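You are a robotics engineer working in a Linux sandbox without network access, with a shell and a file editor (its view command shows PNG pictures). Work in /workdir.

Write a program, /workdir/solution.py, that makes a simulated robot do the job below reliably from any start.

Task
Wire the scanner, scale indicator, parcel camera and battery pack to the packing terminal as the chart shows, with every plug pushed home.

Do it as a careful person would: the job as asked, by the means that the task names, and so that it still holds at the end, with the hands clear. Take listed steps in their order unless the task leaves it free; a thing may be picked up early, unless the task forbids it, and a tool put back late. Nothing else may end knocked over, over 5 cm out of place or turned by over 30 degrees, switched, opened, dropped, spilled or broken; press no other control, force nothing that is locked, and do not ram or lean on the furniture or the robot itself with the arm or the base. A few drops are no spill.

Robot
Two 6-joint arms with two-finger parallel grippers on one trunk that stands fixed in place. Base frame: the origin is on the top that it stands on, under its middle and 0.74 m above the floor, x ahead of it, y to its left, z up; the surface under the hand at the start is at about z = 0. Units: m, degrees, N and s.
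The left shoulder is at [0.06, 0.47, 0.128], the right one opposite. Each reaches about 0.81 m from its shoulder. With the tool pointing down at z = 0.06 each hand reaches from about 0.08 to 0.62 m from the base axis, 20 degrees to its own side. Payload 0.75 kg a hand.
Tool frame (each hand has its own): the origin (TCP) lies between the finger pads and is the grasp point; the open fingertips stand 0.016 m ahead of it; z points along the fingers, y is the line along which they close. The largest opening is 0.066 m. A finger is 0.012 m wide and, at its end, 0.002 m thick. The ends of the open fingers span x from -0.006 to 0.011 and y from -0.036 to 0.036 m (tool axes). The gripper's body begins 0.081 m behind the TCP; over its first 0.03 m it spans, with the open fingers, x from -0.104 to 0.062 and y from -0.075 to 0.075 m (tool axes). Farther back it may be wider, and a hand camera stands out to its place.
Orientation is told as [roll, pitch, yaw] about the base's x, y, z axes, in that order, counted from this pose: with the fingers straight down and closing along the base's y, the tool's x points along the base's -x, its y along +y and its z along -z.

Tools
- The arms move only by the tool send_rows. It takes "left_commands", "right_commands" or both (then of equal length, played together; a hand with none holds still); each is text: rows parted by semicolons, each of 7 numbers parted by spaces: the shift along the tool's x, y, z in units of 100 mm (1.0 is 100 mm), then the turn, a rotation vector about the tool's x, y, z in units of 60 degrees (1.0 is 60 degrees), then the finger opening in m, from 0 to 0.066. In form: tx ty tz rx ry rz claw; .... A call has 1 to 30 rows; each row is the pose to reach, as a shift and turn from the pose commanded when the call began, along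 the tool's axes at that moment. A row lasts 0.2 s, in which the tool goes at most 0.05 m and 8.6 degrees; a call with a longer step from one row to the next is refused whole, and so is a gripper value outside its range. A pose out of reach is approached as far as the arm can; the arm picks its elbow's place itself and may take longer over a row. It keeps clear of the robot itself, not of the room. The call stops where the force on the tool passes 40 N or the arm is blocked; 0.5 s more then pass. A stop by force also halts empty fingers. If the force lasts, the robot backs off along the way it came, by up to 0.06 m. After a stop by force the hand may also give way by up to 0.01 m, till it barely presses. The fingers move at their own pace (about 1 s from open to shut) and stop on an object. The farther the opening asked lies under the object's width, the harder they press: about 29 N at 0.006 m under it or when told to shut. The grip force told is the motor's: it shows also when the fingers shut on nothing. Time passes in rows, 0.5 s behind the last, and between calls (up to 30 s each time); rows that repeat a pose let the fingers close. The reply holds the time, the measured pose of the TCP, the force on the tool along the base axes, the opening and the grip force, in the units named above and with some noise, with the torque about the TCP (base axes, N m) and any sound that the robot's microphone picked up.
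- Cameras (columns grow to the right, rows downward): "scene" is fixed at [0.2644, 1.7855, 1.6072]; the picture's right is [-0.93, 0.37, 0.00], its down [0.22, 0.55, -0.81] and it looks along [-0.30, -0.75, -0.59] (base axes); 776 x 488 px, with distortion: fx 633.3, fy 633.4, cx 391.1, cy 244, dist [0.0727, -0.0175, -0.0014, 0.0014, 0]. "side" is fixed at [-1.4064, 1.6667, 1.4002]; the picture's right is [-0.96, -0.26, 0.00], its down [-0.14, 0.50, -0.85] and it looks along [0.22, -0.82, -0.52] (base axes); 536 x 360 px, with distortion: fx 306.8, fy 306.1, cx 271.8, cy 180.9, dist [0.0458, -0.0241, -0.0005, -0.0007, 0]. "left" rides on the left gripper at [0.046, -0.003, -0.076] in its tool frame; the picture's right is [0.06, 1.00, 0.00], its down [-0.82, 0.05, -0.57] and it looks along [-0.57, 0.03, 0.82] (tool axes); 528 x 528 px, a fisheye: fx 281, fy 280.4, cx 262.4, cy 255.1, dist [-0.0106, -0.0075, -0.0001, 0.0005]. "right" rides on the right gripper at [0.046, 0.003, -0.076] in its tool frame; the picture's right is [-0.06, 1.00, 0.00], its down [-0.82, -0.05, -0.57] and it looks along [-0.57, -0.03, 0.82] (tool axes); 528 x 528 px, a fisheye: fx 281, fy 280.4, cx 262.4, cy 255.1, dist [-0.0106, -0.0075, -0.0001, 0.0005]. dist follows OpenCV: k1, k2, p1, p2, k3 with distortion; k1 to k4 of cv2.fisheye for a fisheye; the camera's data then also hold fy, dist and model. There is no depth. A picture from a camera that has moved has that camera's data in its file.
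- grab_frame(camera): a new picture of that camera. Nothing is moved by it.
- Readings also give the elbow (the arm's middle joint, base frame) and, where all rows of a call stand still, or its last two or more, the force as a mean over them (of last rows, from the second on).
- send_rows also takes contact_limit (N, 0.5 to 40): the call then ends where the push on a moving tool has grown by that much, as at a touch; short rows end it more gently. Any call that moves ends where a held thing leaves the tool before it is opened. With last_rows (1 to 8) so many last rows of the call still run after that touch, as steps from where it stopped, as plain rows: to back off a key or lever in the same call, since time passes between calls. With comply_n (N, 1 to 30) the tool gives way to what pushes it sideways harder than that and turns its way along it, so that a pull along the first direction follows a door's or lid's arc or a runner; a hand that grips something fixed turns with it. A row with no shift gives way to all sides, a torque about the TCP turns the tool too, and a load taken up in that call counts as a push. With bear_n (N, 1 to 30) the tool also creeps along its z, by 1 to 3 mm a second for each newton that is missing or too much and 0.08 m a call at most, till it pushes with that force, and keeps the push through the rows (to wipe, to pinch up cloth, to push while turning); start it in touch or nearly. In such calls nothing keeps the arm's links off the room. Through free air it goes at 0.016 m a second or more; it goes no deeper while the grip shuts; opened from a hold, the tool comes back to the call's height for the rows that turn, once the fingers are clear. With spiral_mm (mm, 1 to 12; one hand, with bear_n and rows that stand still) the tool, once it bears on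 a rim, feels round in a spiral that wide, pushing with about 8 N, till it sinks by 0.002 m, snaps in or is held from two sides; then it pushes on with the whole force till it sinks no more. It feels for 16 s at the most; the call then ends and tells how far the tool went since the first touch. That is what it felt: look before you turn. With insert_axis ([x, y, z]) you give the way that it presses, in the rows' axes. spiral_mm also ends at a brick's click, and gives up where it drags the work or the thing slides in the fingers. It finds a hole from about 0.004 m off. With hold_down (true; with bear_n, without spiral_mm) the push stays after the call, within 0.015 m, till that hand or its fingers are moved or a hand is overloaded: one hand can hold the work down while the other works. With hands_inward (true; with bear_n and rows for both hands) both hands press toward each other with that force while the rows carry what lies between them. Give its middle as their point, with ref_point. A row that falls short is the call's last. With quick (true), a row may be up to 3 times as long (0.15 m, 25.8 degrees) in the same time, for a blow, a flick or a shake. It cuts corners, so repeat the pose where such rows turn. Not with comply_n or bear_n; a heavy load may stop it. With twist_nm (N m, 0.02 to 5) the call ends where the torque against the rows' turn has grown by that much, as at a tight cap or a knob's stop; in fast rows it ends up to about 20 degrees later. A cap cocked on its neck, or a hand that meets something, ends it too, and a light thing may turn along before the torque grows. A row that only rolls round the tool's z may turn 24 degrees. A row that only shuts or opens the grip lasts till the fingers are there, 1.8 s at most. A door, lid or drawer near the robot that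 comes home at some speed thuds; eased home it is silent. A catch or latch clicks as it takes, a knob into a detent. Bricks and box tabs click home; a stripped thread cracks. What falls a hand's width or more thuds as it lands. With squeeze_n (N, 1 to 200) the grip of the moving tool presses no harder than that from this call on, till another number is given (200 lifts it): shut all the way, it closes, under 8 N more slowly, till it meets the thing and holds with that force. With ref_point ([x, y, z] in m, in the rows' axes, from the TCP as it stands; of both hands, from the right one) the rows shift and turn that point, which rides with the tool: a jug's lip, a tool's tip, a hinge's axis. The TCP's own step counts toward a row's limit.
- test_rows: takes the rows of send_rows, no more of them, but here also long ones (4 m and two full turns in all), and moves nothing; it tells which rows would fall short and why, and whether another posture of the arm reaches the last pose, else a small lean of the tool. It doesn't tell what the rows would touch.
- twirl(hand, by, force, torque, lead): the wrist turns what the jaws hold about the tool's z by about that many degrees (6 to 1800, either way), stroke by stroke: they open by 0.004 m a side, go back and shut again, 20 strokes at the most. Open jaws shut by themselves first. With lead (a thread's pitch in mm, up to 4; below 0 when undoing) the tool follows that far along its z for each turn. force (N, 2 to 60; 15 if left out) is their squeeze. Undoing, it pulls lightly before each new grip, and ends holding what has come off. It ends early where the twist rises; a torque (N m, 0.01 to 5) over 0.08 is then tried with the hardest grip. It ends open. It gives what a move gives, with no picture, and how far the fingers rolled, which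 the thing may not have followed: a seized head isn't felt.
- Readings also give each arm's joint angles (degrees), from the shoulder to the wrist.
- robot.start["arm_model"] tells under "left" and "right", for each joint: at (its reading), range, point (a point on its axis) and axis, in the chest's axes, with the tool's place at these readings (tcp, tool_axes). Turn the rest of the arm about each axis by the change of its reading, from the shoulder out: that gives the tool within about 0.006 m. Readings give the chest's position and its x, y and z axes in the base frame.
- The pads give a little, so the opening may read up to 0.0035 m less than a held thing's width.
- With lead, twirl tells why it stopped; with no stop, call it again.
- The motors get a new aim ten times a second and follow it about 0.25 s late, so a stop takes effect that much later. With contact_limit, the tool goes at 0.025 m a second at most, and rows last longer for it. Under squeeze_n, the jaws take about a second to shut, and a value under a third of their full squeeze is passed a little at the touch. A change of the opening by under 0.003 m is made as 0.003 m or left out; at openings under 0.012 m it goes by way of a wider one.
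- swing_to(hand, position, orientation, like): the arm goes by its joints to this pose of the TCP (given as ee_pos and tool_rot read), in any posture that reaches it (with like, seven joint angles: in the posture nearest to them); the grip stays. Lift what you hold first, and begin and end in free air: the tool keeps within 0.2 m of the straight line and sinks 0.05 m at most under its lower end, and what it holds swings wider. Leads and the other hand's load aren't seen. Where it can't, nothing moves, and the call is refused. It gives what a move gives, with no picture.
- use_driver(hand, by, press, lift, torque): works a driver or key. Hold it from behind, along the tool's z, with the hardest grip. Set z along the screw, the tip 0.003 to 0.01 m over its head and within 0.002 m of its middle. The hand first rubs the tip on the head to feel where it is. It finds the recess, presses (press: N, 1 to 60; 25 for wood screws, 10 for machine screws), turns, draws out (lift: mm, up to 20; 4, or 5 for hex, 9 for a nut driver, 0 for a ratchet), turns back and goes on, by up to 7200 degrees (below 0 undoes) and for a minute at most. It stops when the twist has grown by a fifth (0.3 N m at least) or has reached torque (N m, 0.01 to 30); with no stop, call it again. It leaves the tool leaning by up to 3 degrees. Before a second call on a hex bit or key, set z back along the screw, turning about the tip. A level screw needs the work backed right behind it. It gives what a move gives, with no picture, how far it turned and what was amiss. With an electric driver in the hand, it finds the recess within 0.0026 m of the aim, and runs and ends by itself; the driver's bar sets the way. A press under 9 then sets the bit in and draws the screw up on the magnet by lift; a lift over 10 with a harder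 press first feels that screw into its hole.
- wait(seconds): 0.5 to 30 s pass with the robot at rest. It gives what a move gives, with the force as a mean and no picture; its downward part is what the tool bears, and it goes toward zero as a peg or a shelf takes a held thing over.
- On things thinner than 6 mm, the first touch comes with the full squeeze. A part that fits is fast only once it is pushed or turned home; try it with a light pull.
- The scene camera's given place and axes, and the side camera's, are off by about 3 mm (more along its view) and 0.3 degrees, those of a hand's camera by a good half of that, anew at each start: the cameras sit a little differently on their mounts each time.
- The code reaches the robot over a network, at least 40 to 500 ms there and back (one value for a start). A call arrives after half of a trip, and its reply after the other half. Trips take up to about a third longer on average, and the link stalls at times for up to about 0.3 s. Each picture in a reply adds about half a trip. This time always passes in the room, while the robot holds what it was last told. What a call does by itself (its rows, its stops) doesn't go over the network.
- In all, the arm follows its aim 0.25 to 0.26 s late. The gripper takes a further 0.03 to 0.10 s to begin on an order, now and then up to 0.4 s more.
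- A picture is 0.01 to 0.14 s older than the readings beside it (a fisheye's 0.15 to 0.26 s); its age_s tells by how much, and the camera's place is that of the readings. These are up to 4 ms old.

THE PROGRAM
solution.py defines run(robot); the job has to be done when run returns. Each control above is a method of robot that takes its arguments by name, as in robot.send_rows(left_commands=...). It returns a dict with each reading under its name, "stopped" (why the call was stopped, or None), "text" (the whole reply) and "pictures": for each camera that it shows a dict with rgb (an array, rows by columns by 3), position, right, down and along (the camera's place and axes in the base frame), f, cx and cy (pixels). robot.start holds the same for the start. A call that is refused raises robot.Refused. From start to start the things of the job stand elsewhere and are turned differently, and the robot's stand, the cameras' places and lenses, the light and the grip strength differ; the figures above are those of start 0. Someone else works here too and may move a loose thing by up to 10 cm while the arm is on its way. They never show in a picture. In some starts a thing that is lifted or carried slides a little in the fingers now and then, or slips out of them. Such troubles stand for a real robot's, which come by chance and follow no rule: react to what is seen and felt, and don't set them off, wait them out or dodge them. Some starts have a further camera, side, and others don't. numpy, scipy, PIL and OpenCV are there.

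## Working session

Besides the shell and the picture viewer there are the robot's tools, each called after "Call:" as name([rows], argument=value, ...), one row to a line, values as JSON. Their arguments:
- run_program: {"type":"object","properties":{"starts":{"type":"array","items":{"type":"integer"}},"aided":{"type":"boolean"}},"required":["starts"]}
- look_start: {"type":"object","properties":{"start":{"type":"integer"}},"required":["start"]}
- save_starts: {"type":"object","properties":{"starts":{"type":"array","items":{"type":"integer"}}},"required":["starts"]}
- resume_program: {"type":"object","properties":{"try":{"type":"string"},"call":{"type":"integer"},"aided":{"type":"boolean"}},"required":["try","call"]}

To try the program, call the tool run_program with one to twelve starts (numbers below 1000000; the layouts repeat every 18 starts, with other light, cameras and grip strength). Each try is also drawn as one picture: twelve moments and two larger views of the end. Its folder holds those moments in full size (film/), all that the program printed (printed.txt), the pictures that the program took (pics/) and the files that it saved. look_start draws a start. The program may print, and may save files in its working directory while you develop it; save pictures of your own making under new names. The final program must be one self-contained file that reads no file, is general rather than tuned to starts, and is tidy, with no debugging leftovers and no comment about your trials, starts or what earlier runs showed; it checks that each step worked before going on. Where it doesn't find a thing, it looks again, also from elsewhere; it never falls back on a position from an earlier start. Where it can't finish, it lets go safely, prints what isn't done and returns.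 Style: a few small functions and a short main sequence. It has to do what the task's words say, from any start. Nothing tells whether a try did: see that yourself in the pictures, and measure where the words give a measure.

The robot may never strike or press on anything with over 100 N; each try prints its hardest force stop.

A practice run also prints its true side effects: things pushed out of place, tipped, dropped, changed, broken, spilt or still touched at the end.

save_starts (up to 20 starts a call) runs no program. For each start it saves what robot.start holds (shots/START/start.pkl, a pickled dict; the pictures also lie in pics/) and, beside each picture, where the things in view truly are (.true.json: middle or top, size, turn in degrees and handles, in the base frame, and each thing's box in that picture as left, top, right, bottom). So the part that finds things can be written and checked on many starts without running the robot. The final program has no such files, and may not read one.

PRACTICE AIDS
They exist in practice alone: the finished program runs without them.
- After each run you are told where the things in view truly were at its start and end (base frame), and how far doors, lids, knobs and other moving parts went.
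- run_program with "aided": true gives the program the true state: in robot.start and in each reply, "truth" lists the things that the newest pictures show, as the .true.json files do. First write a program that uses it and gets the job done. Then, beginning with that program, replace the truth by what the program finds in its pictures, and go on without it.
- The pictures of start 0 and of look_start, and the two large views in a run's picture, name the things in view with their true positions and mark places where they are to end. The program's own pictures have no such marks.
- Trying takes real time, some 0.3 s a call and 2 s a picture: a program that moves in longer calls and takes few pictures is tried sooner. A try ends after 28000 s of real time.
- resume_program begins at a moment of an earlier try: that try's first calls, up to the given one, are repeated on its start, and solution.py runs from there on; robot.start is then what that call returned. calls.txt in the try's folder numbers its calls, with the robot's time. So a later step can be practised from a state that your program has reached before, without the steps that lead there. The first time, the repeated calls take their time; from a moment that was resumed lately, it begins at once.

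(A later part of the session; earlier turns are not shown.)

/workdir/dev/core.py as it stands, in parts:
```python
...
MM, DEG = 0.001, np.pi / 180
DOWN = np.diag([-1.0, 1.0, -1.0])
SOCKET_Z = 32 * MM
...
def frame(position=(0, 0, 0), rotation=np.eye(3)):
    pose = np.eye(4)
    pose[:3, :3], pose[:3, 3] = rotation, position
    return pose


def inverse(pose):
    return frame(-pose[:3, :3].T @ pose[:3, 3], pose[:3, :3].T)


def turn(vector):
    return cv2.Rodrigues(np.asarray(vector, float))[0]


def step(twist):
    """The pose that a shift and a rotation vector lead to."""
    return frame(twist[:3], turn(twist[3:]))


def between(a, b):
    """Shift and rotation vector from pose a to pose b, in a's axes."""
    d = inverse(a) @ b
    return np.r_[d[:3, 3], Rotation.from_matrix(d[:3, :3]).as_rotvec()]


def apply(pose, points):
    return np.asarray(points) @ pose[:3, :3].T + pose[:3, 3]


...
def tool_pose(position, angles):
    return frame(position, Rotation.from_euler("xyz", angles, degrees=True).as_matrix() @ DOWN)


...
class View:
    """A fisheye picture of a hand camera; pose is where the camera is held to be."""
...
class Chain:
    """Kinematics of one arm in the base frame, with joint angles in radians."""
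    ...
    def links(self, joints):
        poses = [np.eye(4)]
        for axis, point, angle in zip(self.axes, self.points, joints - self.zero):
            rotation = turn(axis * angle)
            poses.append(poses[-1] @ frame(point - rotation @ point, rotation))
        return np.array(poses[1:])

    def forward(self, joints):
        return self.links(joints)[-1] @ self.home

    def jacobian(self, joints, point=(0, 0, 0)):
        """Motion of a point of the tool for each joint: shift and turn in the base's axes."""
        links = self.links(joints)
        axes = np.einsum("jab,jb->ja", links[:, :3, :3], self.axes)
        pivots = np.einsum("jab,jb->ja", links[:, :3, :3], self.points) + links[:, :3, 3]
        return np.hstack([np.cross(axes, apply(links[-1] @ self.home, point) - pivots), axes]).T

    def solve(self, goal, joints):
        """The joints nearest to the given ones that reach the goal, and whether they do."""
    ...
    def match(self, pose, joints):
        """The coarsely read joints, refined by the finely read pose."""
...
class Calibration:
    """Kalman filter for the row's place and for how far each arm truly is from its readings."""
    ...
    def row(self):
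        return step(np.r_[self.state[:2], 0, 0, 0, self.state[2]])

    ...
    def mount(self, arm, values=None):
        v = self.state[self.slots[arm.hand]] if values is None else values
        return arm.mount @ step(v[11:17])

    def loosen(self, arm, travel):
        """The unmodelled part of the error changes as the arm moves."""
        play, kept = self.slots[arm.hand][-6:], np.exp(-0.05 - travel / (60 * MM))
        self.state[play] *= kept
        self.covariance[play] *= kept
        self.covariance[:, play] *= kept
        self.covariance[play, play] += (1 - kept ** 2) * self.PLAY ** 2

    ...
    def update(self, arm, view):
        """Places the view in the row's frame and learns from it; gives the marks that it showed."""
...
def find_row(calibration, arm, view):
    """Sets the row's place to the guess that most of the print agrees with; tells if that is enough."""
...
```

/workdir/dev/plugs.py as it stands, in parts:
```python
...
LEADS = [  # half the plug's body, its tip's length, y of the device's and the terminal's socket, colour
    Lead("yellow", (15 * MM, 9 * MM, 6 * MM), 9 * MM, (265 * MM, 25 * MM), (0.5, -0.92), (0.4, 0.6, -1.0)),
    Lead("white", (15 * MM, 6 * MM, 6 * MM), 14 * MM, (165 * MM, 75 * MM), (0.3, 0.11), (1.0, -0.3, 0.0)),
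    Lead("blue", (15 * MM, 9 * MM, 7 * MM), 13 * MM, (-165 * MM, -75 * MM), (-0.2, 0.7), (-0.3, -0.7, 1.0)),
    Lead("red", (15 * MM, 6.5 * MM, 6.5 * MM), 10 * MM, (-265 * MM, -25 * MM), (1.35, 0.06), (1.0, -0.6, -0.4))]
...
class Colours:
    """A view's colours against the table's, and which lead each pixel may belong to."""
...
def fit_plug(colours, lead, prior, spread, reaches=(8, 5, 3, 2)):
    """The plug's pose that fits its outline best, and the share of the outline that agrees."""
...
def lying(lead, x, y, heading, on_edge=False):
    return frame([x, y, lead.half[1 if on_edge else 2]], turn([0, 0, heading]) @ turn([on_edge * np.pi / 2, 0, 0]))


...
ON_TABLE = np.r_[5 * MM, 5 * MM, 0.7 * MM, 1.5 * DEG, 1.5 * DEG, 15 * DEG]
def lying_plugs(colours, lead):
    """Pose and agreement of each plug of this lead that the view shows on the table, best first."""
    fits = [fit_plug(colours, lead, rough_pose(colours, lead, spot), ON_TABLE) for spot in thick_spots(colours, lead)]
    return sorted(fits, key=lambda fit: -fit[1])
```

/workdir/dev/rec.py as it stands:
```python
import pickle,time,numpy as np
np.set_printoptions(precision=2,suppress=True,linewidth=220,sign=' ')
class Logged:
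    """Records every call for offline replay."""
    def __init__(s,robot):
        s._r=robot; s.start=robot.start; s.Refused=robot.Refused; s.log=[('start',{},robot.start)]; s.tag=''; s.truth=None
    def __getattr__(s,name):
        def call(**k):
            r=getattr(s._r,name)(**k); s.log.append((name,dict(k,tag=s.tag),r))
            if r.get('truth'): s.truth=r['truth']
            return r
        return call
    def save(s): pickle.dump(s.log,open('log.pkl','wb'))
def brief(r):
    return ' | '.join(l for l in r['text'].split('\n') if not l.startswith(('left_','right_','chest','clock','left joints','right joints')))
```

View /workdir/view/p1.png

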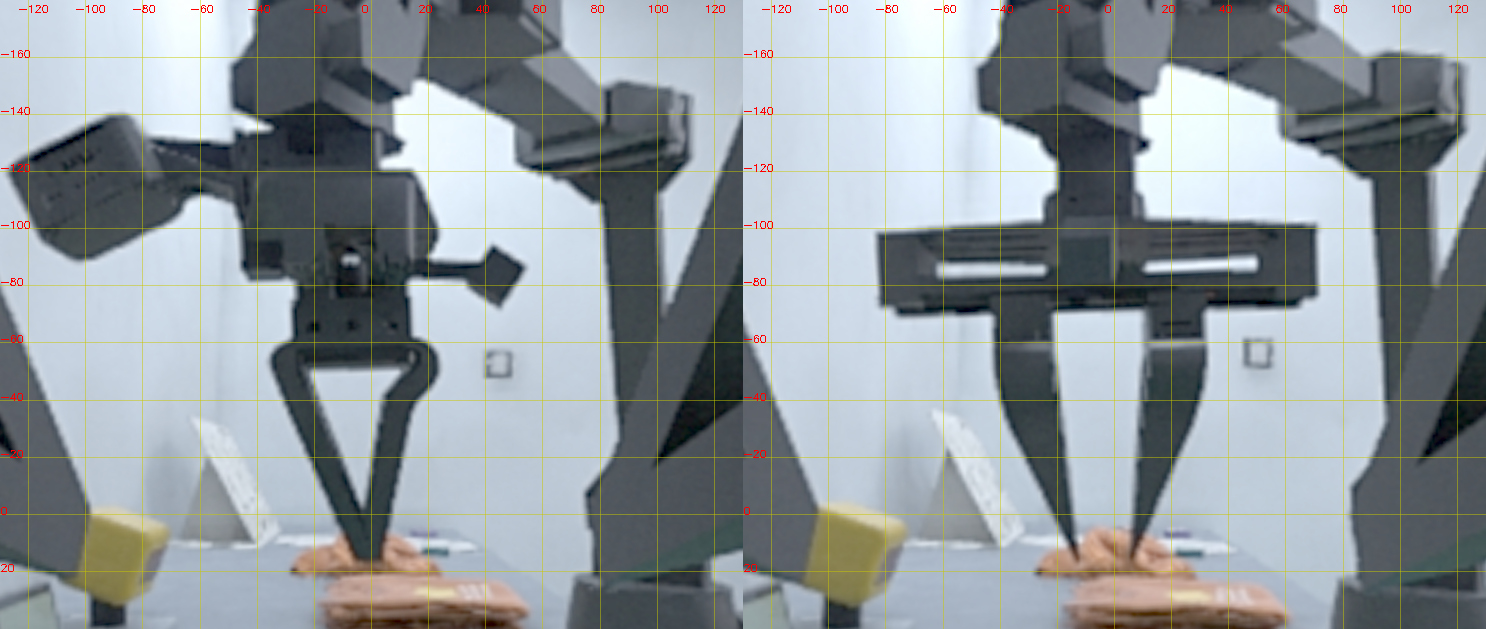

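```bash
cd /workdir; cat > dev/arm.py <<'E'
from plugs import *
# ---------------------------------------------------------------- moving an arm

OPEN = 66 * MM
STIFFNESS = np.array([90, 260, 250, 75, 85, 50.0])  # N m for each radian that a joint is off its command


class Trouble(Exception):
    """A step did not work and has to be tried anew."""


def path_between(start, goal, stride):
    twist = between(start, goal)
    count = int(np.ceil(max(np.linalg.norm(twist[:3]) / stride, np.linalg.norm(twist[3:]) / (5 * DEG), 1)))
    return [start @ step(twist * i / count) for i in range(1, count + 1)]


class Arm:
    """One soft arm, steered by its tool's true pose in the row's frame."""

    def __init__(self, robot, hand, calibration):
        start = robot.start
        self.robot, self.hand, self.calibration = robot, hand, calibration
        self.chain = Chain(start["arm_model"][hand], start["chest position"])
        self.seen = tool_pose(start[hand + "_ee_pos"], start[hand + "_tool_rot"])
        self.mount = inverse(self.seen) @ View(start["pictures"][hand]).pose
        self.slack, self.opening, self.centre = np.zeros(6), OPEN, 0.0
        self.read(start)
        self.command = self.joints

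    def read(self, reply):
        before, self.seen = self.seen, tool_pose(reply[self.hand + "_ee_pos"], reply[self.hand + "_tool_rot"])
        self.joints = self.chain.match(self.seen, np.array(reply[self.hand + "_joint angles"])[self.chain.used] * DEG)
        self.width, self.force = reply[self.hand + "_width"], np.array(reply[self.hand + "_ft_force"])
        moved = between(before, self.seen)
        self.calibration.loosen(self, np.linalg.norm(moved[:3]) + 0.1 * np.linalg.norm(moved[3:]))

    def pose(self):
        return self.calibration.tool(self, self.joints)

    def camera(self):
        return self.calibration.mount(self)

    def picture(self):
        return View(self.robot.grab_frame(camera=self.hand)["pictures"][self.hand])

    def look(self):
        view = self.picture()
        view.marks = self.calibration.update(self, view)
        return view

    def joints_for(self, goal, joints=None):
        """The readings at which the tool truly is at the goal, or None where it is out of reach."""
        if joints is None:
            out = apply(self.calibration.row(), goal[:3, 3]) - self.chain.points[0]
            joints = np.array([-np.arctan2(out[1], out[0]), 0.2, 1.7, 0, 1.0, -np.arctan2(out[1], out[0])])
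        for _ in range(3):
            aim = self.chain.forward(joints) @ inverse(self.calibration.tool(self, joints)) @ goal
            joints, reached = self.chain.solve(aim, joints)
        low, high = self.chain.limits
        return joints if reached and np.all((low + 2 * DEG < joints) & (joints < high - 2 * DEG)) else None

    def strain(self, goal):
        """How awkward the goal is: 0 well within reach, 1 at a limit, near the shoulder or with a straight wrist."""
        joints = self.joints_for(goal)
        if joints is None:
            return np.inf
        low, high = self.chain.limits
        wrist = apply(self.chain.links(joints)[4], self.chain.points[4]) - self.chain.points[0]
        room = [np.minimum(joints - low, high - joints).min() / (12 * DEG) - 0.3, joints[2] / (30 * DEG) - 0.4,
                joints[4] / (16 * DEG) - 0.3, (np.hypot(*wrist[:2]) - 0.11) / 0.04]
        return max(1 - min(room), 0)

    def give(self, joints):
        """How far each joint sags under its command, and how far its friction lets it lag."""
        levers = self.chain.jacobian(joints)[2] * [0, 1, 1, 0, 0, 0]
        wrist = self.chain.jacobian(joints, (0, 0, -0.12))[2] * [0, 0, 0, 1, 1, 0]
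        sag = levers * [0, 2.4, 1.7, 0, 0, 0] + 8 * wrist
        return sag * DEG, (np.array([0.2, 0.25, 0.38, 0.2, 0.15, 0.22]) + abs(levers) * [0, 0.65, 0, 0, 0, 0]) * DEG

    def send(self, commands, **options):
        """Plays these joint commands as rows, and lets the arm come to rest."""
        now = self.chain.forward(self.command)
        twists = [between(now, self.chain.forward(command)) for command in commands + commands[-1:]]
        rows = [np.r_[twist[:3] / 0.1, twist[3:] / (60 * DEG), self.opening] for twist in twists]
        text = ";".join(" ".join(f"{value:.6f}" for value in row) for row in rows)
        reply = self.robot.send_rows(**{self.hand + "_commands": text}, **options)
        self.read(reply)
        self.command = commands[-1]
        if reply["stopped"] or "out of reach" in reply["text"]:
            self.command, self.slack = self.joints, -self.give(self.joints)[0]
            raise Trouble(f"the {self.hand} arm stopped: {reply['stopped'] or 'out of reach'}")
        return reply

    def follow(self, stations, **options):
        """Leads the joints through these readings, allowing for sag and friction."""
        joints, commands = self.joints, []
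        self.command = joints + self.give(joints)[0] + self.slack
        for station in stations:
            sag, friction = self.give(station)
            self.slack = np.where(abs(station - joints) > 0.02 * DEG, np.sign(station - joints) * friction, self.slack)
            commands.append(station + sag + self.slack)
            joints = station
        return self.send(commands, **options)

    def move(self, *goals, stride=25 * MM, **options):
        stations, pose = [self.joints], self.pose()
        for goal in goals:
            for pose in path_between(pose, goal, stride):
                stations.append(self.joints_for(pose, stations[-1]))
                if stations[-1] is None:
                    raise Trouble(f"the {self.hand} hand can't get there")
        for first in range(1, len(stations), 28):
            self.follow(stations[first:first + 28], **options)

    def swing(self, pose, like=None):
        """Goes by the joints to a pose of the base frame."""
        angles = Rotation.from_matrix(pose[:3, :3] @ DOWN).as_euler("xyz", degrees=True)
        posture = {} if like is None else {"like": np.insert(like / DEG, 2, 0).tolist()}
        self.read(self.robot.swing_to(hand=self.hand, position=pose[:3, 3].tolist(), orientation=angles.tolist(), **posture))
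        self.command, (sag, friction) = self.chain.solve(pose, self.joints)[0], self.give(self.joints)
        self.slack = np.clip(self.command - self.joints - sag, -friction, friction)

    def grip(self, opening, **options):
        self.opening = opening
        return self.send([self.command], **options)

    def settle(self, goal, point=(0, 0, 0), near=0.5 * MM):
        """Nudges the joints till the given point of the tool is near its place at the goal."""
        for _ in range(6):
            miss = between(self.pose() @ frame(point), goal @ frame(point))
            if np.linalg.norm(miss[:3]) < near and np.linalg.norm(miss[3:]) < 1.2 * DEG:
                break
            self.move(goal, stride=5 * MM)

    def press(self, goal, point, force):
        """Commands the goal, and on top of it what makes the point of the tool push into the row with the force."""
        station, inward = self.joints_for(goal, self.joints), self.calibration.row()[:3, 0]
        jacobian, (sag, friction) = self.chain.jacobian(station, point), self.give(station)
        way = np.linalg.solve(jacobian.T @ jacobian + 1e-4 * np.eye(6), jacobian[:3].T @ inward)
        self.slack = friction * np.tanh(way) * (force > 0)
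        command = station + sag + self.slack + jacobian[:3].T @ inward * force / STIFFNESS
        return self.send([self.command + (command - self.command) * share for share in (1 / 3, 2 / 3, 1)])
E
cat > dev/job.py <<'E'
from arm import *
from rec import brief
# ---------------------------------------------------------------- the job

def show(p): return f"{p[:3,3]/MM} {Rotation.from_matrix(p[:3,:3]).as_euler('xyz',degrees=True)}"

IN_HAND = np.r_[3 * MM, 2 * MM, 3 * MM, 0.5 * DEG, 8 * DEG, 0.5 * DEG]
FIXTURES = np.array([  # boxes that the hands keep off: x from, y from, y to, z to (mm)
    (0, -305, 305, 64), (3, 232, 298, 130), (15, 128, 202, 100), (8, -190, -140, 125)]) * MM


def heading(pose):
    return np.arctan2(pose[1, 0], pose[0, 0])


def flat(lead, pose):
    return lying(lead, pose[0, 3], pose[1, 3], heading(pose))


def seat(lead, socket, out=0.0):
    """The plug's pose in the socket, or that far out of it."""
    return frame([-lead.half[0] - out, socket, SOCKET_Z])


def grasp_on(pitch, along):
    """The tool's pose on a plug, with the middle of the fingers' end edge just under its axis."""
    return tool_pose([along, 0, -0.5 * MM], [0, -pitch, 0]) @ frame([-3 * MM, 0, -16 * MM])


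@lru_cache(None)
def hand_points(opening):
    fingers = [(x, side * (opening / 2 / MM + thick), z) for side in (-1, 1) for z, xs, thicks in (
        (16, (-2, 8), (2,)), (0, (-9, 11), (1, 8)), (-20, (-17, 0, 15), (3, 16)), (-40, (-25, 0, 20), (5, 23)),
        (-55, (-31, 0, 29), (6, 25))) for x in xs for thick in thicks]
    rail = product((-38, 28), np.linspace(-78, 78, 9), (-72, -100))
    housings = [(x, y, z) for x, z in ((-97, -89), (-62, -108), (-122, -118), (50, -72), (60, -86)) for y in (-22, 0, 22)]
    return np.array(fingers + list(rail) + housings) * MM


def clearance(tool, opening, taken):
    """The least distance of the hand from the devices and from the plugs in their sockets."""
    boxes = [((x, left, -1), (1, right, z)) for x, left, right, z in FIXTURES]
    boxes += [((-60 * MM, y - 9 * MM, 22 * MM), (0, y + 9 * MM, 39 * MM)) for y in taken]
    low, high = np.array(boxes).transpose(1, 0, 2)[:, :, None]
    points = apply(tool, hand_points(opening))
    return np.linalg.norm(np.maximum(np.maximum(low - points, points - high), 0), axis=2).min()


class Job:
    def __init__(self, robot):
        self.robot, self.calibration = robot, Calibration()
        self.arms = [Arm(robot, hand, self.calibration) for hand in ("left", "right")]
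        self.loose = {lead: [] for lead in LEADS}
        self.taken, self.active = set(), None

    def park(self, arm):
        side = np.sign(arm.chain.points[0, 1])
        arm.opening = OPEN
        arm.swing(tool_pose([0.30, 0.38 * side, 0.25], [0, -10, -10 * side]), np.array([20 * side, -10, 100, 0, 80, 10 * side]) * DEG)

    def go(self, arm, goal):
        """Brings an empty hand to the goal from above, with the other one out of the way."""
        if self.active is not arm:
            if self.active:
                self.rise(self.active, 0.14)
                self.park(self.active)
            self.active = arm
            joints = arm.joints_for(frame([0, 0, max(0.15 - goal[2, 3], 0)]) @ goal)
            arm.swing(arm.chain.forward(joints), joints)
        now = arm.pose()
        if np.linalg.norm((goal - now)[:2, 3]) > 30 * MM:
            height = max(0.08, min(now[2, 3], goal[2, 3]))
            raised = [frame([min(-0.07 - pose[0, 3], 0), 0, max(height - pose[2, 3], 0)]) @ pose for pose in (now, goal)]
            arm.move(*raised, goal)
        else:
            arm.move(goal)

    def rise(self, arm, height):
        now = arm.pose()
        arm.move(frame([min(-0.07 - now[0, 3], 0), 0, max(height - now[2, 3], 0)]) @ now)

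    def locate_row(self):
        for arm in self.arms:
            self.park(arm)
        arm = self.active = self.arms[0]
        for x, y, pitch in ((0.29, 0.16, 30), (0.31, 0.06, 30), (0.33, 0.26, 25), (0.35, 0.16, 30), (0.25, 0.1, 35)):
            arm.swing(tool_pose([x, y, 0.13], [0, -pitch, 0]))
            arm.grip(OPEN)
            if find_row(self.calibration, arm, arm.picture()):
                return True
        return False

    def note(self, view):
        """Brings the places of the loose plugs up to date."""
        colours = Colours(view)
        for lead in LEADS:
            for pose, share in lying_plugs(colours, lead)[::-1]:
                if share > 0.7 and np.linalg.norm((pose - view.pose)[:3, 3]) < 0.33 and pose[0, 3] < -8 * MM:
                    self.loose[lead] = [pose] + [other for other in self.loose[lead] if np.linalg.norm((other - pose)[:2, 3]) > 15 * MM]
        return colours

    def wanted(self, lead):
        return [socket for socket in lead.sockets if socket not in self.taken]

    def view_of(self, x, y, height=0.11):
        """An arm and a pose from which it sees this part of the table."""
        choices = [(arm, tool_pose([x - 0.01, y, height], [0, -pitch, yaw])) for arm in self.arms for pitch in (15, 25) for yaw in (0, -20, 20)]
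        return min(choices, key=lambda c: c[0].strain(c[1]) + 0.2 * (c[0] is not self.active) + 0.1 * abs(heading(c[1] @ frame(rotation=DOWN))))

    def survey(self, leads):
        for lead in leads:
            self.loose[lead] = []
        centre = np.mean([lead.sockets for lead in leads])
        places = [(-0.11, y) for y in ((0.26, 0.12, -0.02, -0.16, -0.30) if len(leads) > 1 else centre + np.array([0, 0.1, -0.1]))]
        places += [(x, y) for x in (-0.08, -0.2) for y in sorted(np.arange(-0.36, 0.37, 0.09), key=lambda y: abs(y - centre))]
        for x, y in places:
            arm, pose = self.view_of(x, y)
            if arm.strain(pose) < 1:
                arm.opening = OPEN
                self.go(arm, pose)
                self.note(arm.look())
                print("survey", arm.hand, x, y, {l.name: [p[:2, 3].round(3).tolist() for p in v] for l, v in self.loose.items()})
            if all(len(self.loose[lead]) >= len(self.wanted(lead)) for lead in leads):
                return

    def ways(self, lead, plug, goal):
        """Cost, arm and grasp for taking the plug to the goal, the best first."""
        found = []
        for arm, pitch in product(self.arms, (25, 20, 30, 15, 35)):
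            grasp = grasp_on(pitch, 1 * MM)
            strain = max(arm.strain(pose @ grasp) for pose in (plug, goal))
            room = clearance(plug @ grasp, 2 * lead.half[1] + 14 * MM, self.taken)
            if strain < 1 and room > 2 * MM:
                found.append((strain + abs(pitch - 25) / 40 + max(1 - room / (10 * MM), 0) + 0.1 * (arm is not self.active), arm, grasp))
        return sorted(found, key=lambda way: way[0])

    def held(self, arm, lead, hold):
        """The held plug's pose in the tool's frame, measured anew."""
        view = arm.look()
        tool = view.pose @ inverse(arm.camera())
        squared = frame(hold[:3, 3], DOWN @ turn([0, np.arcsin(hold[2, 0]) * -1, 0]) @ np.eye(3))
        pose, share = fit_plug(Colours(view), lead, tool @ squared, IN_HAND, (10, 6, 4, 3, 2))
        hold = inverse(tool) @ pose
        print("  held", show(inverse(hold) @ frame([.003, 0, .016], DOWN)), round(share, 2), "plug", show(pose), view.marks, arm.width)
        if share < 0.6 or abs(arm.width - 2 * lead.half[1] + 1 * MM) > 2 * MM:
            raise Trouble(f"the {lead.name} plug isn't held well")
        return hold

    def pick(self, arm, lead, plug, grasp):
        def goal(height):
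            return frame([0, 0, height]) @ flat(lead, plug) @ grasp @ frame([0, -arm.centre, 0])

        arm.opening = 2 * lead.half[1] + 14 * MM
        self.go(arm, goal(35 * MM))
        for height in (12 * MM, 0):
            plug, share = fit_plug(Colours(arm.look()), lead, plug, ON_TABLE, (12, 8, 5, 3, 2))
            print("  lying", show(plug), round(share, 2))
            if share < 0.6:
                raise Trouble(f"the {lead.name} plug isn't where it was")
            arm.move(goal(height), stride=8 * MM)
        arm.settle(goal(0), near=0.8 * MM)
        arm.grip(0)
        hold = self.held(arm, lead, inverse(arm.pose()) @ plug)
        arm.centre = hold[1, 3]
        return hold

    def carry(self, arm, hold, goal):
        now = arm.pose() @ hold
        raised = [frame([min(-0.06 - pose[0, 3], 0), 0, 0.055 - pose[2, 3]]) @ pose for pose in (now, goal)]
        lifted = frame([0, 0, 12 * MM]) @ now
        arm.move(*[pose @ inverse(hold) for pose in [lifted] + raised + [goal]], stride=15 * MM)

    def plug_in(self, arm, lead, hold, socket):
        self.carry(arm, hold, seat(lead, socket, lead.tip + 15 * MM))
        for out in (4 * MM, 2.5 * MM, 2.5 * MM):
            hold = self.held(arm, lead, hold)
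            tip = apply(hold, [lead.half[0] + lead.tip, 0, 0])
            arm.settle(seat(lead, socket, lead.tip + out) @ inverse(hold), tip, 0.4 * MM)
        def out(): return -lead.half[0] - (arm.pose() @ hold)[0, 3]
        arm.move(seat(lead, socket, lead.tip - 3 * MM) @ inverse(hold), stride=2 * MM)
        print("  entered", show(arm.pose() @ hold), out(), arm.force)
        for force in (3, 6, 9, 12, 15, 18, 21, 24, 26, 28):
            reply = arm.press(seat(lead, socket, max(out() - 1 * MM, 0)) @ inverse(hold), tip, force)
            print("  press", force, show(arm.pose() @ hold), arm.force, brief(reply))
            if "snap" in reply["text"] or np.linalg.norm(arm.force) > 36:
                break
        arm.press(arm.pose(), tip, 0)
        print("  eased", arm.force)
        hold = self.held(arm, lead, hold)
        self.taken.add(socket)
        self.release(arm, lead)

    def release(self, arm, lead):
        arm.grip(2 * lead.half[1] + 14 * MM)
        arm.move(frame([-15 * MM, 0, 35 * MM]) @ arm.pose(), stride=12 * MM)

    def lay(self, arm, lead, hold, goal):
        self.carry(arm, hold, frame([0, 0, 10 * MM]) @ goal)
        hold = self.held(arm, lead, hold)
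        arm.move(frame([0, 0, 0.5 * MM]) @ goal @ inverse(hold), stride=5 * MM)
        self.release(arm, lead)
        self.loose[lead].append(goal)

    def wire(self, lead):
        while self.wanted(lead):
            if len(self.loose[lead]) != len(self.wanted(lead)):
                self.survey([lead])
            plugs = sorted(self.loose[lead], key=lambda p: p[1, 3])
            pairs = sorted(zip(plugs, sorted(self.wanted(lead))), key=lambda pair: abs(pair[0][1, 3] - pair[1]))
            plug, socket = pairs[0]
            print(lead.name, show(plug), socket, self.robot.log[-1][2].get("clock"), len(self.robot.log))
            ways = self.ways(lead, plug, seat(lead, socket))
            self.loose[lead] = [p for p in self.loose[lead] if p is not plug]
            if ways:
                cost, arm, grasp = ways[0]
                print("  way", cost, arm.hand, show(grasp))
                self.plug_in(arm, lead, self.pick(arm, lead, plug, grasp), socket)
                self.loose[lead] = []
            else:
                spot = lying(lead, -0.12, -self.calibration.row()[1, 3], 0)
                cost, arm, grasp = self.ways(lead, plug, spot)[0]
                print("  relay", cost, arm.hand, show(grasp))
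                self.lay(arm, lead, self.pick(arm, lead, plug, grasp), spot)

    def work(self):
        assert self.locate_row()
        print("row", self.calibration.state[:3])
        self.survey(LEADS)
        for i in (1, 0, 2, 3):
            self.wire(LEADS[i])
        self.rise(self.active, 0.14)
        self.active.look()
        self.park(self.active)
E
python - <<'E'
import sys; sys.path.insert(0,'/workdir/dev')
from job import *
g=grasp_on(25,.001); h=inverse(g); print(h); print(DOWN @ turn([0, np.arcsin(h[2, 0]) * -1, 0]))
E
cat > solution.py <<'E'
import sys; sys.path.insert(0,'/workdir/dev')
from job import *
from rec import *
def run(robot):
    R=Logged(robot)
    try: Job(R).work()
    finally: R.save()
E
```

```text
[[-0.91  0.   -0.42  0.  ]
 [ 0.    1.    0.    0.  ]
 [ 0.42  0.   -0.91  0.02]
 [ 0.    0.    0.    1.  ]]
[[-0.91  0.    0.42]
 [ 0.    1.    0.  ]
 [-0.42  0.   -0.91]]
```

```bash
cd /workdir; sed -i 's/DOWN @ turn(\[0, np.arcsin(hold\[2, 0\]) \* -1, 0\]) @ np.eye(3)/DOWN @ turn([0, np.arcsin(hold[2, 0]), 0])/' dev/job.py; grep -n squared dev/job.py
```

```text
141:        squared = frame(hold[:3, 3], DOWN @ turn([0, np.arcsin(hold[2, 0]), 0]))
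142:        pose, share = fit_plug(Colours(view), lead, tool @ squared, IN_HAND, (10, 6, 4, 3, 2))
```

Call:
run_program(starts=[0], aided=true)

```text
start 0: the program crashed; ended at 250 s after 210 calls; force stops 0; side effects: blue lead a is still touched; picture: runs/008_start0/film.png
truly, at the start (base frame, m): yellow lead middle [0.276, 0.386, 0.003]; yellow plug middle [0.395, 0.37, 0.006], turned -119.0 degrees; yellow plug middle [0.353, 0.295, 0.006], turned -119.0 degrees; white lead middle [0.219, 0.161, 0.003]; white plug middle [0.33, 0.21, 0.006], turned -87.0 degrees; white plug middle [0.335, 0.124, 0.006], turned -87.0 degrees; blue lead middle [0.193, 0.053, 0.003]; blue plug middle [0.314, 0.041, 0.007], turned -116.0 degrees; blue plug middle [0.276, -0.036, 0.007], turned -116.0 degrees; red lead middle [0.211, -0.229, 0.003]; red plug middle [0.277, -0.129, 0.007], turned -55.0 degrees; red plug middle [0.327, -0.2, 0.007], turned -55.0 degrees; wiring chart middle [0.633, 0.001, 0.165], turned -88.0 degrees; short divider strip middle [0.33, -0.35, 0.033], turned -90.0 degrees; short divider strip middle [0.374, -0.35, 0.033], turned -90.0 degrees; long divider strip middle [0.286, -0.35, 0.033], turned -90.0 degrees
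truly, at the end (base frame, m): yellow lead middle [0.304, 0.233, 0.017]; yellow plug middle [0.407, 0.335, 0.032], turned -90.0 degrees; yellow plug middle [0.391, 0.098, 0.009], turned -124.0 degrees; white lead middle [0.298, 0.192, 0.014]; white plug middle [0.41, 0.235, 0.032], turned -90.0 degrees; white plug middle [0.41, 0.145, 0.032], turned -90.0 degrees; blue lead middle [0.265, 0.023, 0.011]; blue plug middle [0.405, -0.005, 0.033], turned -90.0 degrees; blue plug middle [0.291, -0.074, 0.007], turned -129.0 degrees; red lead middle [0.211, -0.229, 0.003]; red plug middle [0.277, -0.129, 0.007], turned -55.0 degrees; red plug middle [0.327, -0.2, 0.007], turned -55.0 degrees; long divider strip middle [0.286, -0.35, 0.033], turned -90.0 degrees; short divider strip middle [0.33, -0.35, 0.033], turned -90.0 degrees; long divider strip middle [0.242, -0.35, 0.033], turned -90.0 degrees; short divider strip middle [0.374, -0.35, 0.033], turned -90.0 degrees
 -26.23] 1.0
  lying [-109.68  -27.94    7.  ] [ -0.31   0.37 -26.29] 1.0
  held [ 1.56  1.1  -1.27] [  0.21 -24.91   0.09] 0.89 plug [-109.56  -27.45    7.04] [ -0.07  -0.03 -26.65] 5 0.0169
  held [ 1.29  0.8  -1.28] [  0.31 -24.51  -0.04] 0.91 plug [-43.73 -72.03  32.93] [-0.22 -0.4   0.26] 9 0.0169
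  held [ 1.19  0.8  -1.27] [  0.47 -24.33  -0.  ] 0.94 plug [-31.14 -75.06  31.9 ] [-0.28 -0.4  -0.34] 10 0.0169
  held [ 1.16  0.78 -1.24] [  0.42 -24.24  -0.07] 0.88 plug [-30.64 -75.06  31.74] [ 0.08 -0.2  -0.27] 10 0.0169
  entered [-26.4  -75.58  34.25] [ 0.01  0.    0.18] 0.011402665467015172 [-7.6 15.  -0.6]
  press 3 [-24.73 -74.54  33.17] [ 0.01  0.34  0.06] [-8.2 11.1 -0.9] 
  press 6 [-23.24 -74.38  33.27] [-0.06  0.11  0.06] [-11.4  12.3   0.2] 
  press 9 [-21.32 -74.01  33.19] [-0.05  0.03  0.08] [-13.3  12.2  -3.2] 
  press 12 [-20.66 -74.04  33.19] [-0.06  0.12  0.06] [-18.6  15.4  -1.2] 
  press 15 [-20.25 -74.15  33.4 ] [-0.06  0.31  0.35] [-22.2  17.5  -0.5] 
  press 18 [-19.76 -74.14  33.43] [ 0.02  0.32  0.48] [-21.7  11.1   0.1] 
  press 21 [-18.67 -74.15  33.31] [-0.11  0.27  0.45] [-17.6  -0.9   2.8] 
  press 24 [-18.46 -73.87  33.32] [-0.09  0.27  0.47] [-29.2  15.9  -2.2] 
Traceback (most recent call last):
  File "solution.py", line 6, in run
    try: Job(R).work()
         ~~~~~~~~~~~^^
  File "/workdir/dev/job.py", line 230, in work
    self.wire(LEADS[i])
    ~~~~~~~~~^^^^^^^^^^
  File "/workdir/dev/job.py", line 217, in wire
    self.plug_in(arm, lead, self.pick(arm, lead, plug, grasp), socket)
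    ~~~~~~~~~~~~^^^^^^^^^^^^^^^^^^^^^^^^^^^^^^^^^^^^^^^^^^^^^^^^^^^^^^
  File "/workdir/dev/job.py", line 183, in plug_in
    reply = arm.press(seat(lead, socket, max(out() - 1 * MM, 0)) @ inverse(hold), tip, force)
  File "/workdir/dev/arm.py", line 143, in press
    return self.send([self.command + (command - self.command) * share for share in (1 / 3, 2 / 3, 1)])
           ~~~~~~~~~^^^^^^^^^^^^^^^^^^^^^^^^^^^^^^^^^^^^^^^^^^^^^^^^^^^^^^^^^^^^^^^^^^^^^^^^^^^^^^^^^^
  File "/workdir/dev/arm.py", line 92, in send
    raise Trouble(f"the {self.hand} arm stopped: {reply['stopped'] or 'out of reach'}")
arm.Trouble: the left arm stopped: stopped in row 3 (left hand): the arm was blocked; the commanded pose is now the measured one
```

```bash
cd /workdir; cat runs/008_start0/printed.txt | cut -c1-200
```

```text
row [ 0.41  0.06 -0.01]
survey left -0.11 0.26 {'yellow': [[-0.028, 0.299], [-0.069, 0.224]], 'white': [[-0.09, 0.055], [-0.095, 0.14]], 'blue': [], 'red': []}
survey left -0.11 0.12 {'yellow': [[-0.069, 0.224], [-0.028, 0.299]], 'white': [[-0.09, 0.054], [-0.094, 0.14]], 'blue': [[-0.11, -0.027]], 'red': []}
survey left -0.11 -0.02 {'yellow': [[-0.069, 0.226], [-0.028, 0.299]], 'white': [[-0.095, 0.139], [-0.09, 0.054]], 'blue': [[-0.148, -0.105], [-0.11, -0.028]], 'red': []}
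survey left -0.11 -0.16 {'yellow': [[-0.069, 0.226], [-0.028, 0.299]], 'white': [[-0.095, 0.139], [-0.09, 0.054]], 'blue': [[-0.148, -0.105], [-0.11, -0.028]], 'red': [[-0.145, -0.199], [-0.095, -0.27
white [-89.94  53.62   6.63] [-2.04 -0.02  3.27] 0.075 None 14
  way 0.0 left [-3.04  0.   15.27] [ 180.   25.  180.]
  lying [-90.08  53.72   6.89] [-2.08  0.56  2.84] 1.0
  lying [-90.55  53.71   7.33] [-1.93  1.44  2.76] 0.97
  held [ 1.59  2.11 -2.79] [ -0.04 -26.5    0.08] 0.95 plug [-90.37  52.04   7.21] [ 0.29  1.42  2.94] 8 0.0108
  held [ 1.51  2.03 -2.67] [ -0.13 -26.09   0.19] 0.94 plug [-44.76  75.53  31.03] [ 0.12 -0.36 -0.17] 12 0.0108
  held [ 1.64  1.97 -2.67] [ -0.05 -26.08   0.14] 0.91 plug [-33.13  74.3   32.69] [-0.02 -0.01 -0.15] 13 0.0108
  held [ 1.55  1.98 -2.62] [ -0.05 -26.1    0.09] 0.94 plug [-31.48  73.35  32.3 ] [-0.38 -0.01 -0.02] 13 0.0108
  entered [-28.5   73.83  33.36] [ 0.09  0.38  0.44] 0.013498594902327733 [-4.9  3.2  4.2]
  press 3 [-28.21  74.1   33.17] [ 0.    0.41  0.5 ] [-4.3  3.   3.5] 
  press 6 [-25.93  75.28  33.18] [ 0.04  0.33  0.4 ] [-9.7  7.4 -2.2] 
  press 9 [-22.29  75.19  32.77] [-0.08  0.11  0.45] [-11.6   5.4  -1.6] 
  press 12 [-20.46  75.42  33.05] [-0.08  0.38  0.44] [-15.9   7.3   0.4] 
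  press 15 [-19.32  75.39  33.32] [-0.2   0.47  0.58] [-20.5   9.4  -0.8] 
  press 18 [-17.07  75.71  33.22] [-0.2   0.23  0.5 ] [-18.1   5.5  -0.5] 
  press 21 [-15.41  75.68  33.13] [-0.19  0.3   0.59] [-24.9   8.7  -0.3] heard: snap
  eased [-0.7 -1.3 -4.5]
  held [ 2.05  1.95 -2.81] [ -0.11 -26.59   0.09] 0.89 plug [-16.05  74.55  33.09] [-0.28  1.03  0.71] 13 0.0108
survey left -0.11 0.12 {'yellow': [[-0.069, 0.224], [-0.028, 0.299]], 'white': [[-0.094, 0.14]], 'blue': [[-0.11, -0.027], [-0.148, -0.105]], 'red': [[-0.145, -0.199], [-0.095, -0.27]]}
white [-94.24 139.81   6.34] [ 0.66 -0.25  2.83] 0.165 None 57
  way 0.0 left [-3.04  0.   15.27] [ 180.   25.  180.]
  lying [-94.72 139.88   6.92] [ 0.6   1.34  2.83] 1.0
  lying [-95.28 139.7    7.39] [ 0.29  1.72  2.7 ] 1.0
  held [-0.42  1.91 -2.73] [  0.2  -25.3   -0.19] 0.98 plug [-94.52 141.38   6.81] [ 0.08  0.67  3.43] 5 0.0108
  held [-0.53  1.9  -2.67] [  0.18 -25.23  -0.05] 0.95 plug [-42.71 163.05  33.  ] [-0.45 -0.24 -0.72] 8 0.0108
  held [-0.61  1.88 -2.56] [  0.12 -24.94  -0.05] 0.95 plug [-31.54 165.33  32.17] [ 0.22 -0.66 -0.19] 8 0.0108
  held [-0.55  1.87 -2.62] [  0.16 -25.07  -0.08] 0.95 plug [-31.51 165.32  32.04] [ 0.14  0.11  0.05] 8 0.0108
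  entered [-28.32 164.06  31.73] [ 0.    0.19  0.1 ] 0.013318542075293607 [-7.8  5.1  6.6]
  press 3 [-27.79 164.46  31.86] [-0.06  0.12  0.25] [-7.2  2.2  5.4] 
  press 6 [-28.01 164.55  31.87] [ 0.02  0.17 -0.02] [-11.9   4.    3.8] 
  press 9 [-25.27 165.2   32.29] [-0.35 -0.05  0.39] [-8.8  2.6  0.4] 
  press 12 [-22.16 165.41  32.47] [-0.25 -0.06 -0.03] [-11.4   2.3  -1.4] 
  press 15 [-20.26 165.49  32.4 ] [-0.43 -0.12  0.25] [-15.1   2.9   0.6] 
  press 18 [-17.95 165.65  32.32] [-0.17 -0.19  0.28] [-21.7   7.2   1.1] 
  press 21 [-15.11 165.76  32.3 ] [-0.28 -0.1   0.14] [-26.4   6.3   3.8] heard: snap
  eased [ 2.6 -3.3  4.4]
  held [-0.44  1.85 -2.67] [  0.14 -24.82  -0.18] 0.95 plug [-15.47 164.79  32.18] [-0.3  -0.38  0.23] 7 0.0108
yellow [-27.98 299.26   6.51] [ -0.26   0.15 -29.29] 0.265 109.5 92
  way 0.26222879636006347 left [-1.65  0.   15.56] [ 180.   20.  180.]
  lying [-28.39 299.6    6.85] [  0.21   0.83 -28.93] 1.0
  lying [-28.88 299.69   7.03] [  0.     0.83 -28.95] 1.0
  held [ 1.48  1.56 -1.49] [ -0.19 -20.36   0.14] 0.9 plug [-29.34 299.01   7.19] [ -0.24   0.35 -29.02] 0 0.0169
  held [ 0.95  1.51 -0.92] [ -0.25 -19.6    0.3 ] 1.0 plug [-39.57 265.48  30.54] [ 0.74 -0.64 -1.  ] 0 0.0169
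  held [ 0.98  1.52 -0.95] [ -0.17 -19.41   0.3 ] 1.0 plug [-28.42 265.92  31.59] [-0.26  0.1   0.43] 0 0.0169
  held [ 0.98  1.52 -0.94] [ -0.03 -19.54   0.22] 1.0 plug [-26.08 265.01  31.74] [-0.52 -0.01  0.62] 0 0.0169
  entered [-22.39 264.4   32.08] [-0.03  0.17 -0.1 ] 0.007393165903474514 [-10.1   2.4   2.7]
  press 3 [-22.02 264.3   32.17] [-0.    0.22 -0.08] [-11.2   1.6   1.9] 
  press 6 [-20.61 264.63  32.26] [-0.11 -0.08  0.26] [-10.4   3.1   2.3] 
  press 9 [-20.31 264.65  32.46] [-0.14  0.12  0.26] [-18.    4.6   1.4] 
  press 12 [-18.86 264.79  32.44] [-0.23 -0.06  0.02] [-16.    2.2   3.8] 
  press 15 [-18.76 264.98  32.44] [-0.25 -0.05  0.03] [-21.7   3.7   4.4] 
  press 18 [-14.78 265.44  32.41] [-0.03 -0.58 -0.09] [-20.5   3.9  -0.5] heard: snap
  eased [ 4.7 -1.6 -2.2]
  held [ 1.07  1.5  -1.06] [ -0.13 -19.44   0.16] 1.0 plug [-15.   264.86  32.34] [ 0.18 -0.77  0.05] 0 0.0169
survey left -0.11 0.14500000000000002 {'yellow': [[-0.07, 0.221]], 'white': [], 'blue': [[-0.11, -0.027], [-0.148, -0.105]], 'red': [[-0.145, -0.199], [-0.095, -0.27]]}
yellow [-70.2  221.43   6.91] [ 0.46 -0.36  1.26] 0.025 None 135
  way 0.0 left [-3.04  0.   15.27] [ 180.   25.  180.]
  lying [-70.33 221.78   6.25] [-0.1   0.59  1.89] 1.0
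  lying [-70.27 221.82   6.39] [-0.13  0.38  1.79] 1.0
  held [ 0.27  1.53 -1.69] [  0.35 -24.46  -0.08] 0.97 plug [-70.06 223.67   6.03] [-0.01 -0.32  2.37] 0 0.0169
  held [ 0.32  1.47 -1.85] [  0.09 -24.2    0.01] 0.97 plug [-39.83  22.05  33.74] [ 0.05 -0.46 -0.28] 7 0.0169
  held [ 0.37  1.52 -1.93] [  0.22 -24.14  -0.08] 0.97 plug [-29.38  25.85  30.57] [-0.11  0.14  0.29] 6 0.0169
  held [ 0.42  1.49 -1.96] [  0.14 -24.26  -0.1 ] 0.96 plug [-26.76  25.8   31.07] [ 0.45  0.15  0.04] 6 0.0169
  entered [-23.71  22.1   33.33] [-0.18 -0.07 -0.07] 0.008709928253510638 [-8.1  9.   0.4]
  press 3 [-23.72  22.22  33.33] [-0.01 -0.04 -0.42] [-5.   2.   0.8] 
  press 6 [-23.72  22.33  33.33] [-0.02 -0.03 -0.34] [-9.9  6.4  0.5] 
  press 9 [-23.65  22.41  33.32] [-0.12  0.03 -0.16] [-10.1   2.4   2.8] 
  press 12 [-23.65  22.5   33.32] [-0.11  0.03 -0.15] [-14.1   5.6   3.1] 
  press 15 [-23.46  22.71  33.51] [-0.04  0.06 -0.33] [-18.3   7.3   1.4] 
  press 18 [-23.51  22.81  33.61] [-0.08  0.14 -0.24] [-20.6   5.4   2.3] 
  press 21 [-23.5   22.88  33.62] [-0.13  0.15 -0.18] [-23.3   7.4   1.9] 
  press 24 [-23.49  22.98  33.62] [-0.13  0.14 -0.16] [-25.    4.7   2.1] 
  press 26 [-23.4   23.1   33.62] [-0.06  0.14 -0.23] [-29.3   8.2   0.4] 
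  press 28 [-23.4   23.21  33.63] [-0.05  0.16 -0.15] [-27.   0.   4.] 
  eased [ 1.4 -3.8 -1.2]
  held [ 0.44  1.49 -2.02] [  0.2  -24.11  -0.08] 0.97 plug [-23.84  21.75  33.22] [-0.19  0.05 -0.26] 8 0.0169
blue [-110.3   -27.2     7.35] [  0.1   -0.03 -25.76] -0.075 212.2 179
  way 0.0 left [-3.04  0.   15.27] [ 180.   25.  180.]
  lying [-109.85  -27.75    6.98] [ -0.04   0.44 -26.23] 1.0
  lying [-109.68  -27.94    7.  ] [ -0.31   0.37 -26.29] 1.0
  held [ 1.56  1.1  -1.27] [  0.21 -24.91   0.09] 0.89 plug [-109.56  -27.45    7.04] [ -0.07  -0.03 -26.65] 5 0.0169
  held [ 1.29  0.8  -1.28] [  0.31 -24.51  -0.04] 0.91 plug [-43.73 -72.03  32.93] [-0.22 -0.4   0.26] 9 0.0169
  held [ 1.19  0.8  -1.27] [  0.47 -24.33  -0.  ] 0.94 plug [-31.14 -75.06  31.9 ] [-0.28 -0.4  -0.34] 10 0.0169
  held [ 1.16  0.78 -1.24] [  0.42 -24.24  -0.07] 0.88 plug [-30.64 -75.06  31.74] [ 0.08 -0.2  -0.27] 10 0.0169
  entered [-26.4  -75.58  34.25] [ 0.01  0.    0.18] 0.011402665467015172 [-7.6 15.  -0.6]
  press 3 [-24.73 -74.54  33.17] [ 0.01  0.34  0.06] [-8.2 11.1 -0.9] 
  press 6 [-23.24 -74.38  33.27] [-0.06  0.11  0.06] [-11.4  12.3   0.2] 
  press 9 [-21.32 -74.01  33.19] [-0.05  0.03  0.08] [-13.3  12.2  -3.2] 
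  press 12 [-20.66 -74.04  33.19] [-0.06  0.12  0.06] [-18.6  15.4  -1.2] 
  press 15 [-20.25 -74.15  33.4 ] [-0.06  0.31  0.35] [-22.2  17.5  -0.5] 
  press 18 [-19.76 -74.14  33.43] [ 0.02  0.32  0.48] [-21.7  11.1   0.1] 
  press 21 [-18.67 -74.15  33.31] [-0.11  0.27  0.45] [-17.6  -0.9   2.8] 
  press 24 [-18.46 -73.87  33.32] [-0.09  0.27  0.47] [-29.2  15.9  -2.2] 
Traceback (most recent call last):
  File "solution.py", line 6, in run
    try: Job(R).work()
         ~~~~~~~~~~~^^
  File "/workdir/dev/job.py", line 230, in work
    self.wire(LEADS[i])
    ~~~~~~~~~^^^^^^^^^^
  File "/workdir/dev/job.py", line 217, in wire
    self.plug_in(arm, lead, self.pick(arm, lead, plug, grasp), socket)
    ~~~~~~~~~~~~^^^^^^^^^^^^^^^^^^^^^^^^^^^^^^^^^^^^^^^^^^^^^^^^^^^^^^
  File "/workdir/dev/job.py", line 183, in plug_in
    reply = arm.press(seat(lead, socket, max(out() - 1 * MM, 0)) @ inverse(hold), tip, force)
  File "/workdir/dev/arm.py", line 143, in press
    return self.send([self.command + (command - self.command) * share for share in (1 / 3, 2 / 3, 1)])
           ~~~~~~~~~^^^^^^^^^^^^^^^^^^^^^^^^^^^^^^^^^^^^^^^^^^^^^^^^^^^^^^^^^^^^^^^^^^^^^^^^^^^^^^^^^^
  File "/workdir/dev/arm.py", line 92, in send
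    raise Trouble(f"the {self.hand} arm stopped: {reply['stopped'] or 'out of reach'}")
arm.Trouble: the left arm stopped: stopped in row 3 (left hand): the arm was blocked; the commanded pose is now the measured one
```

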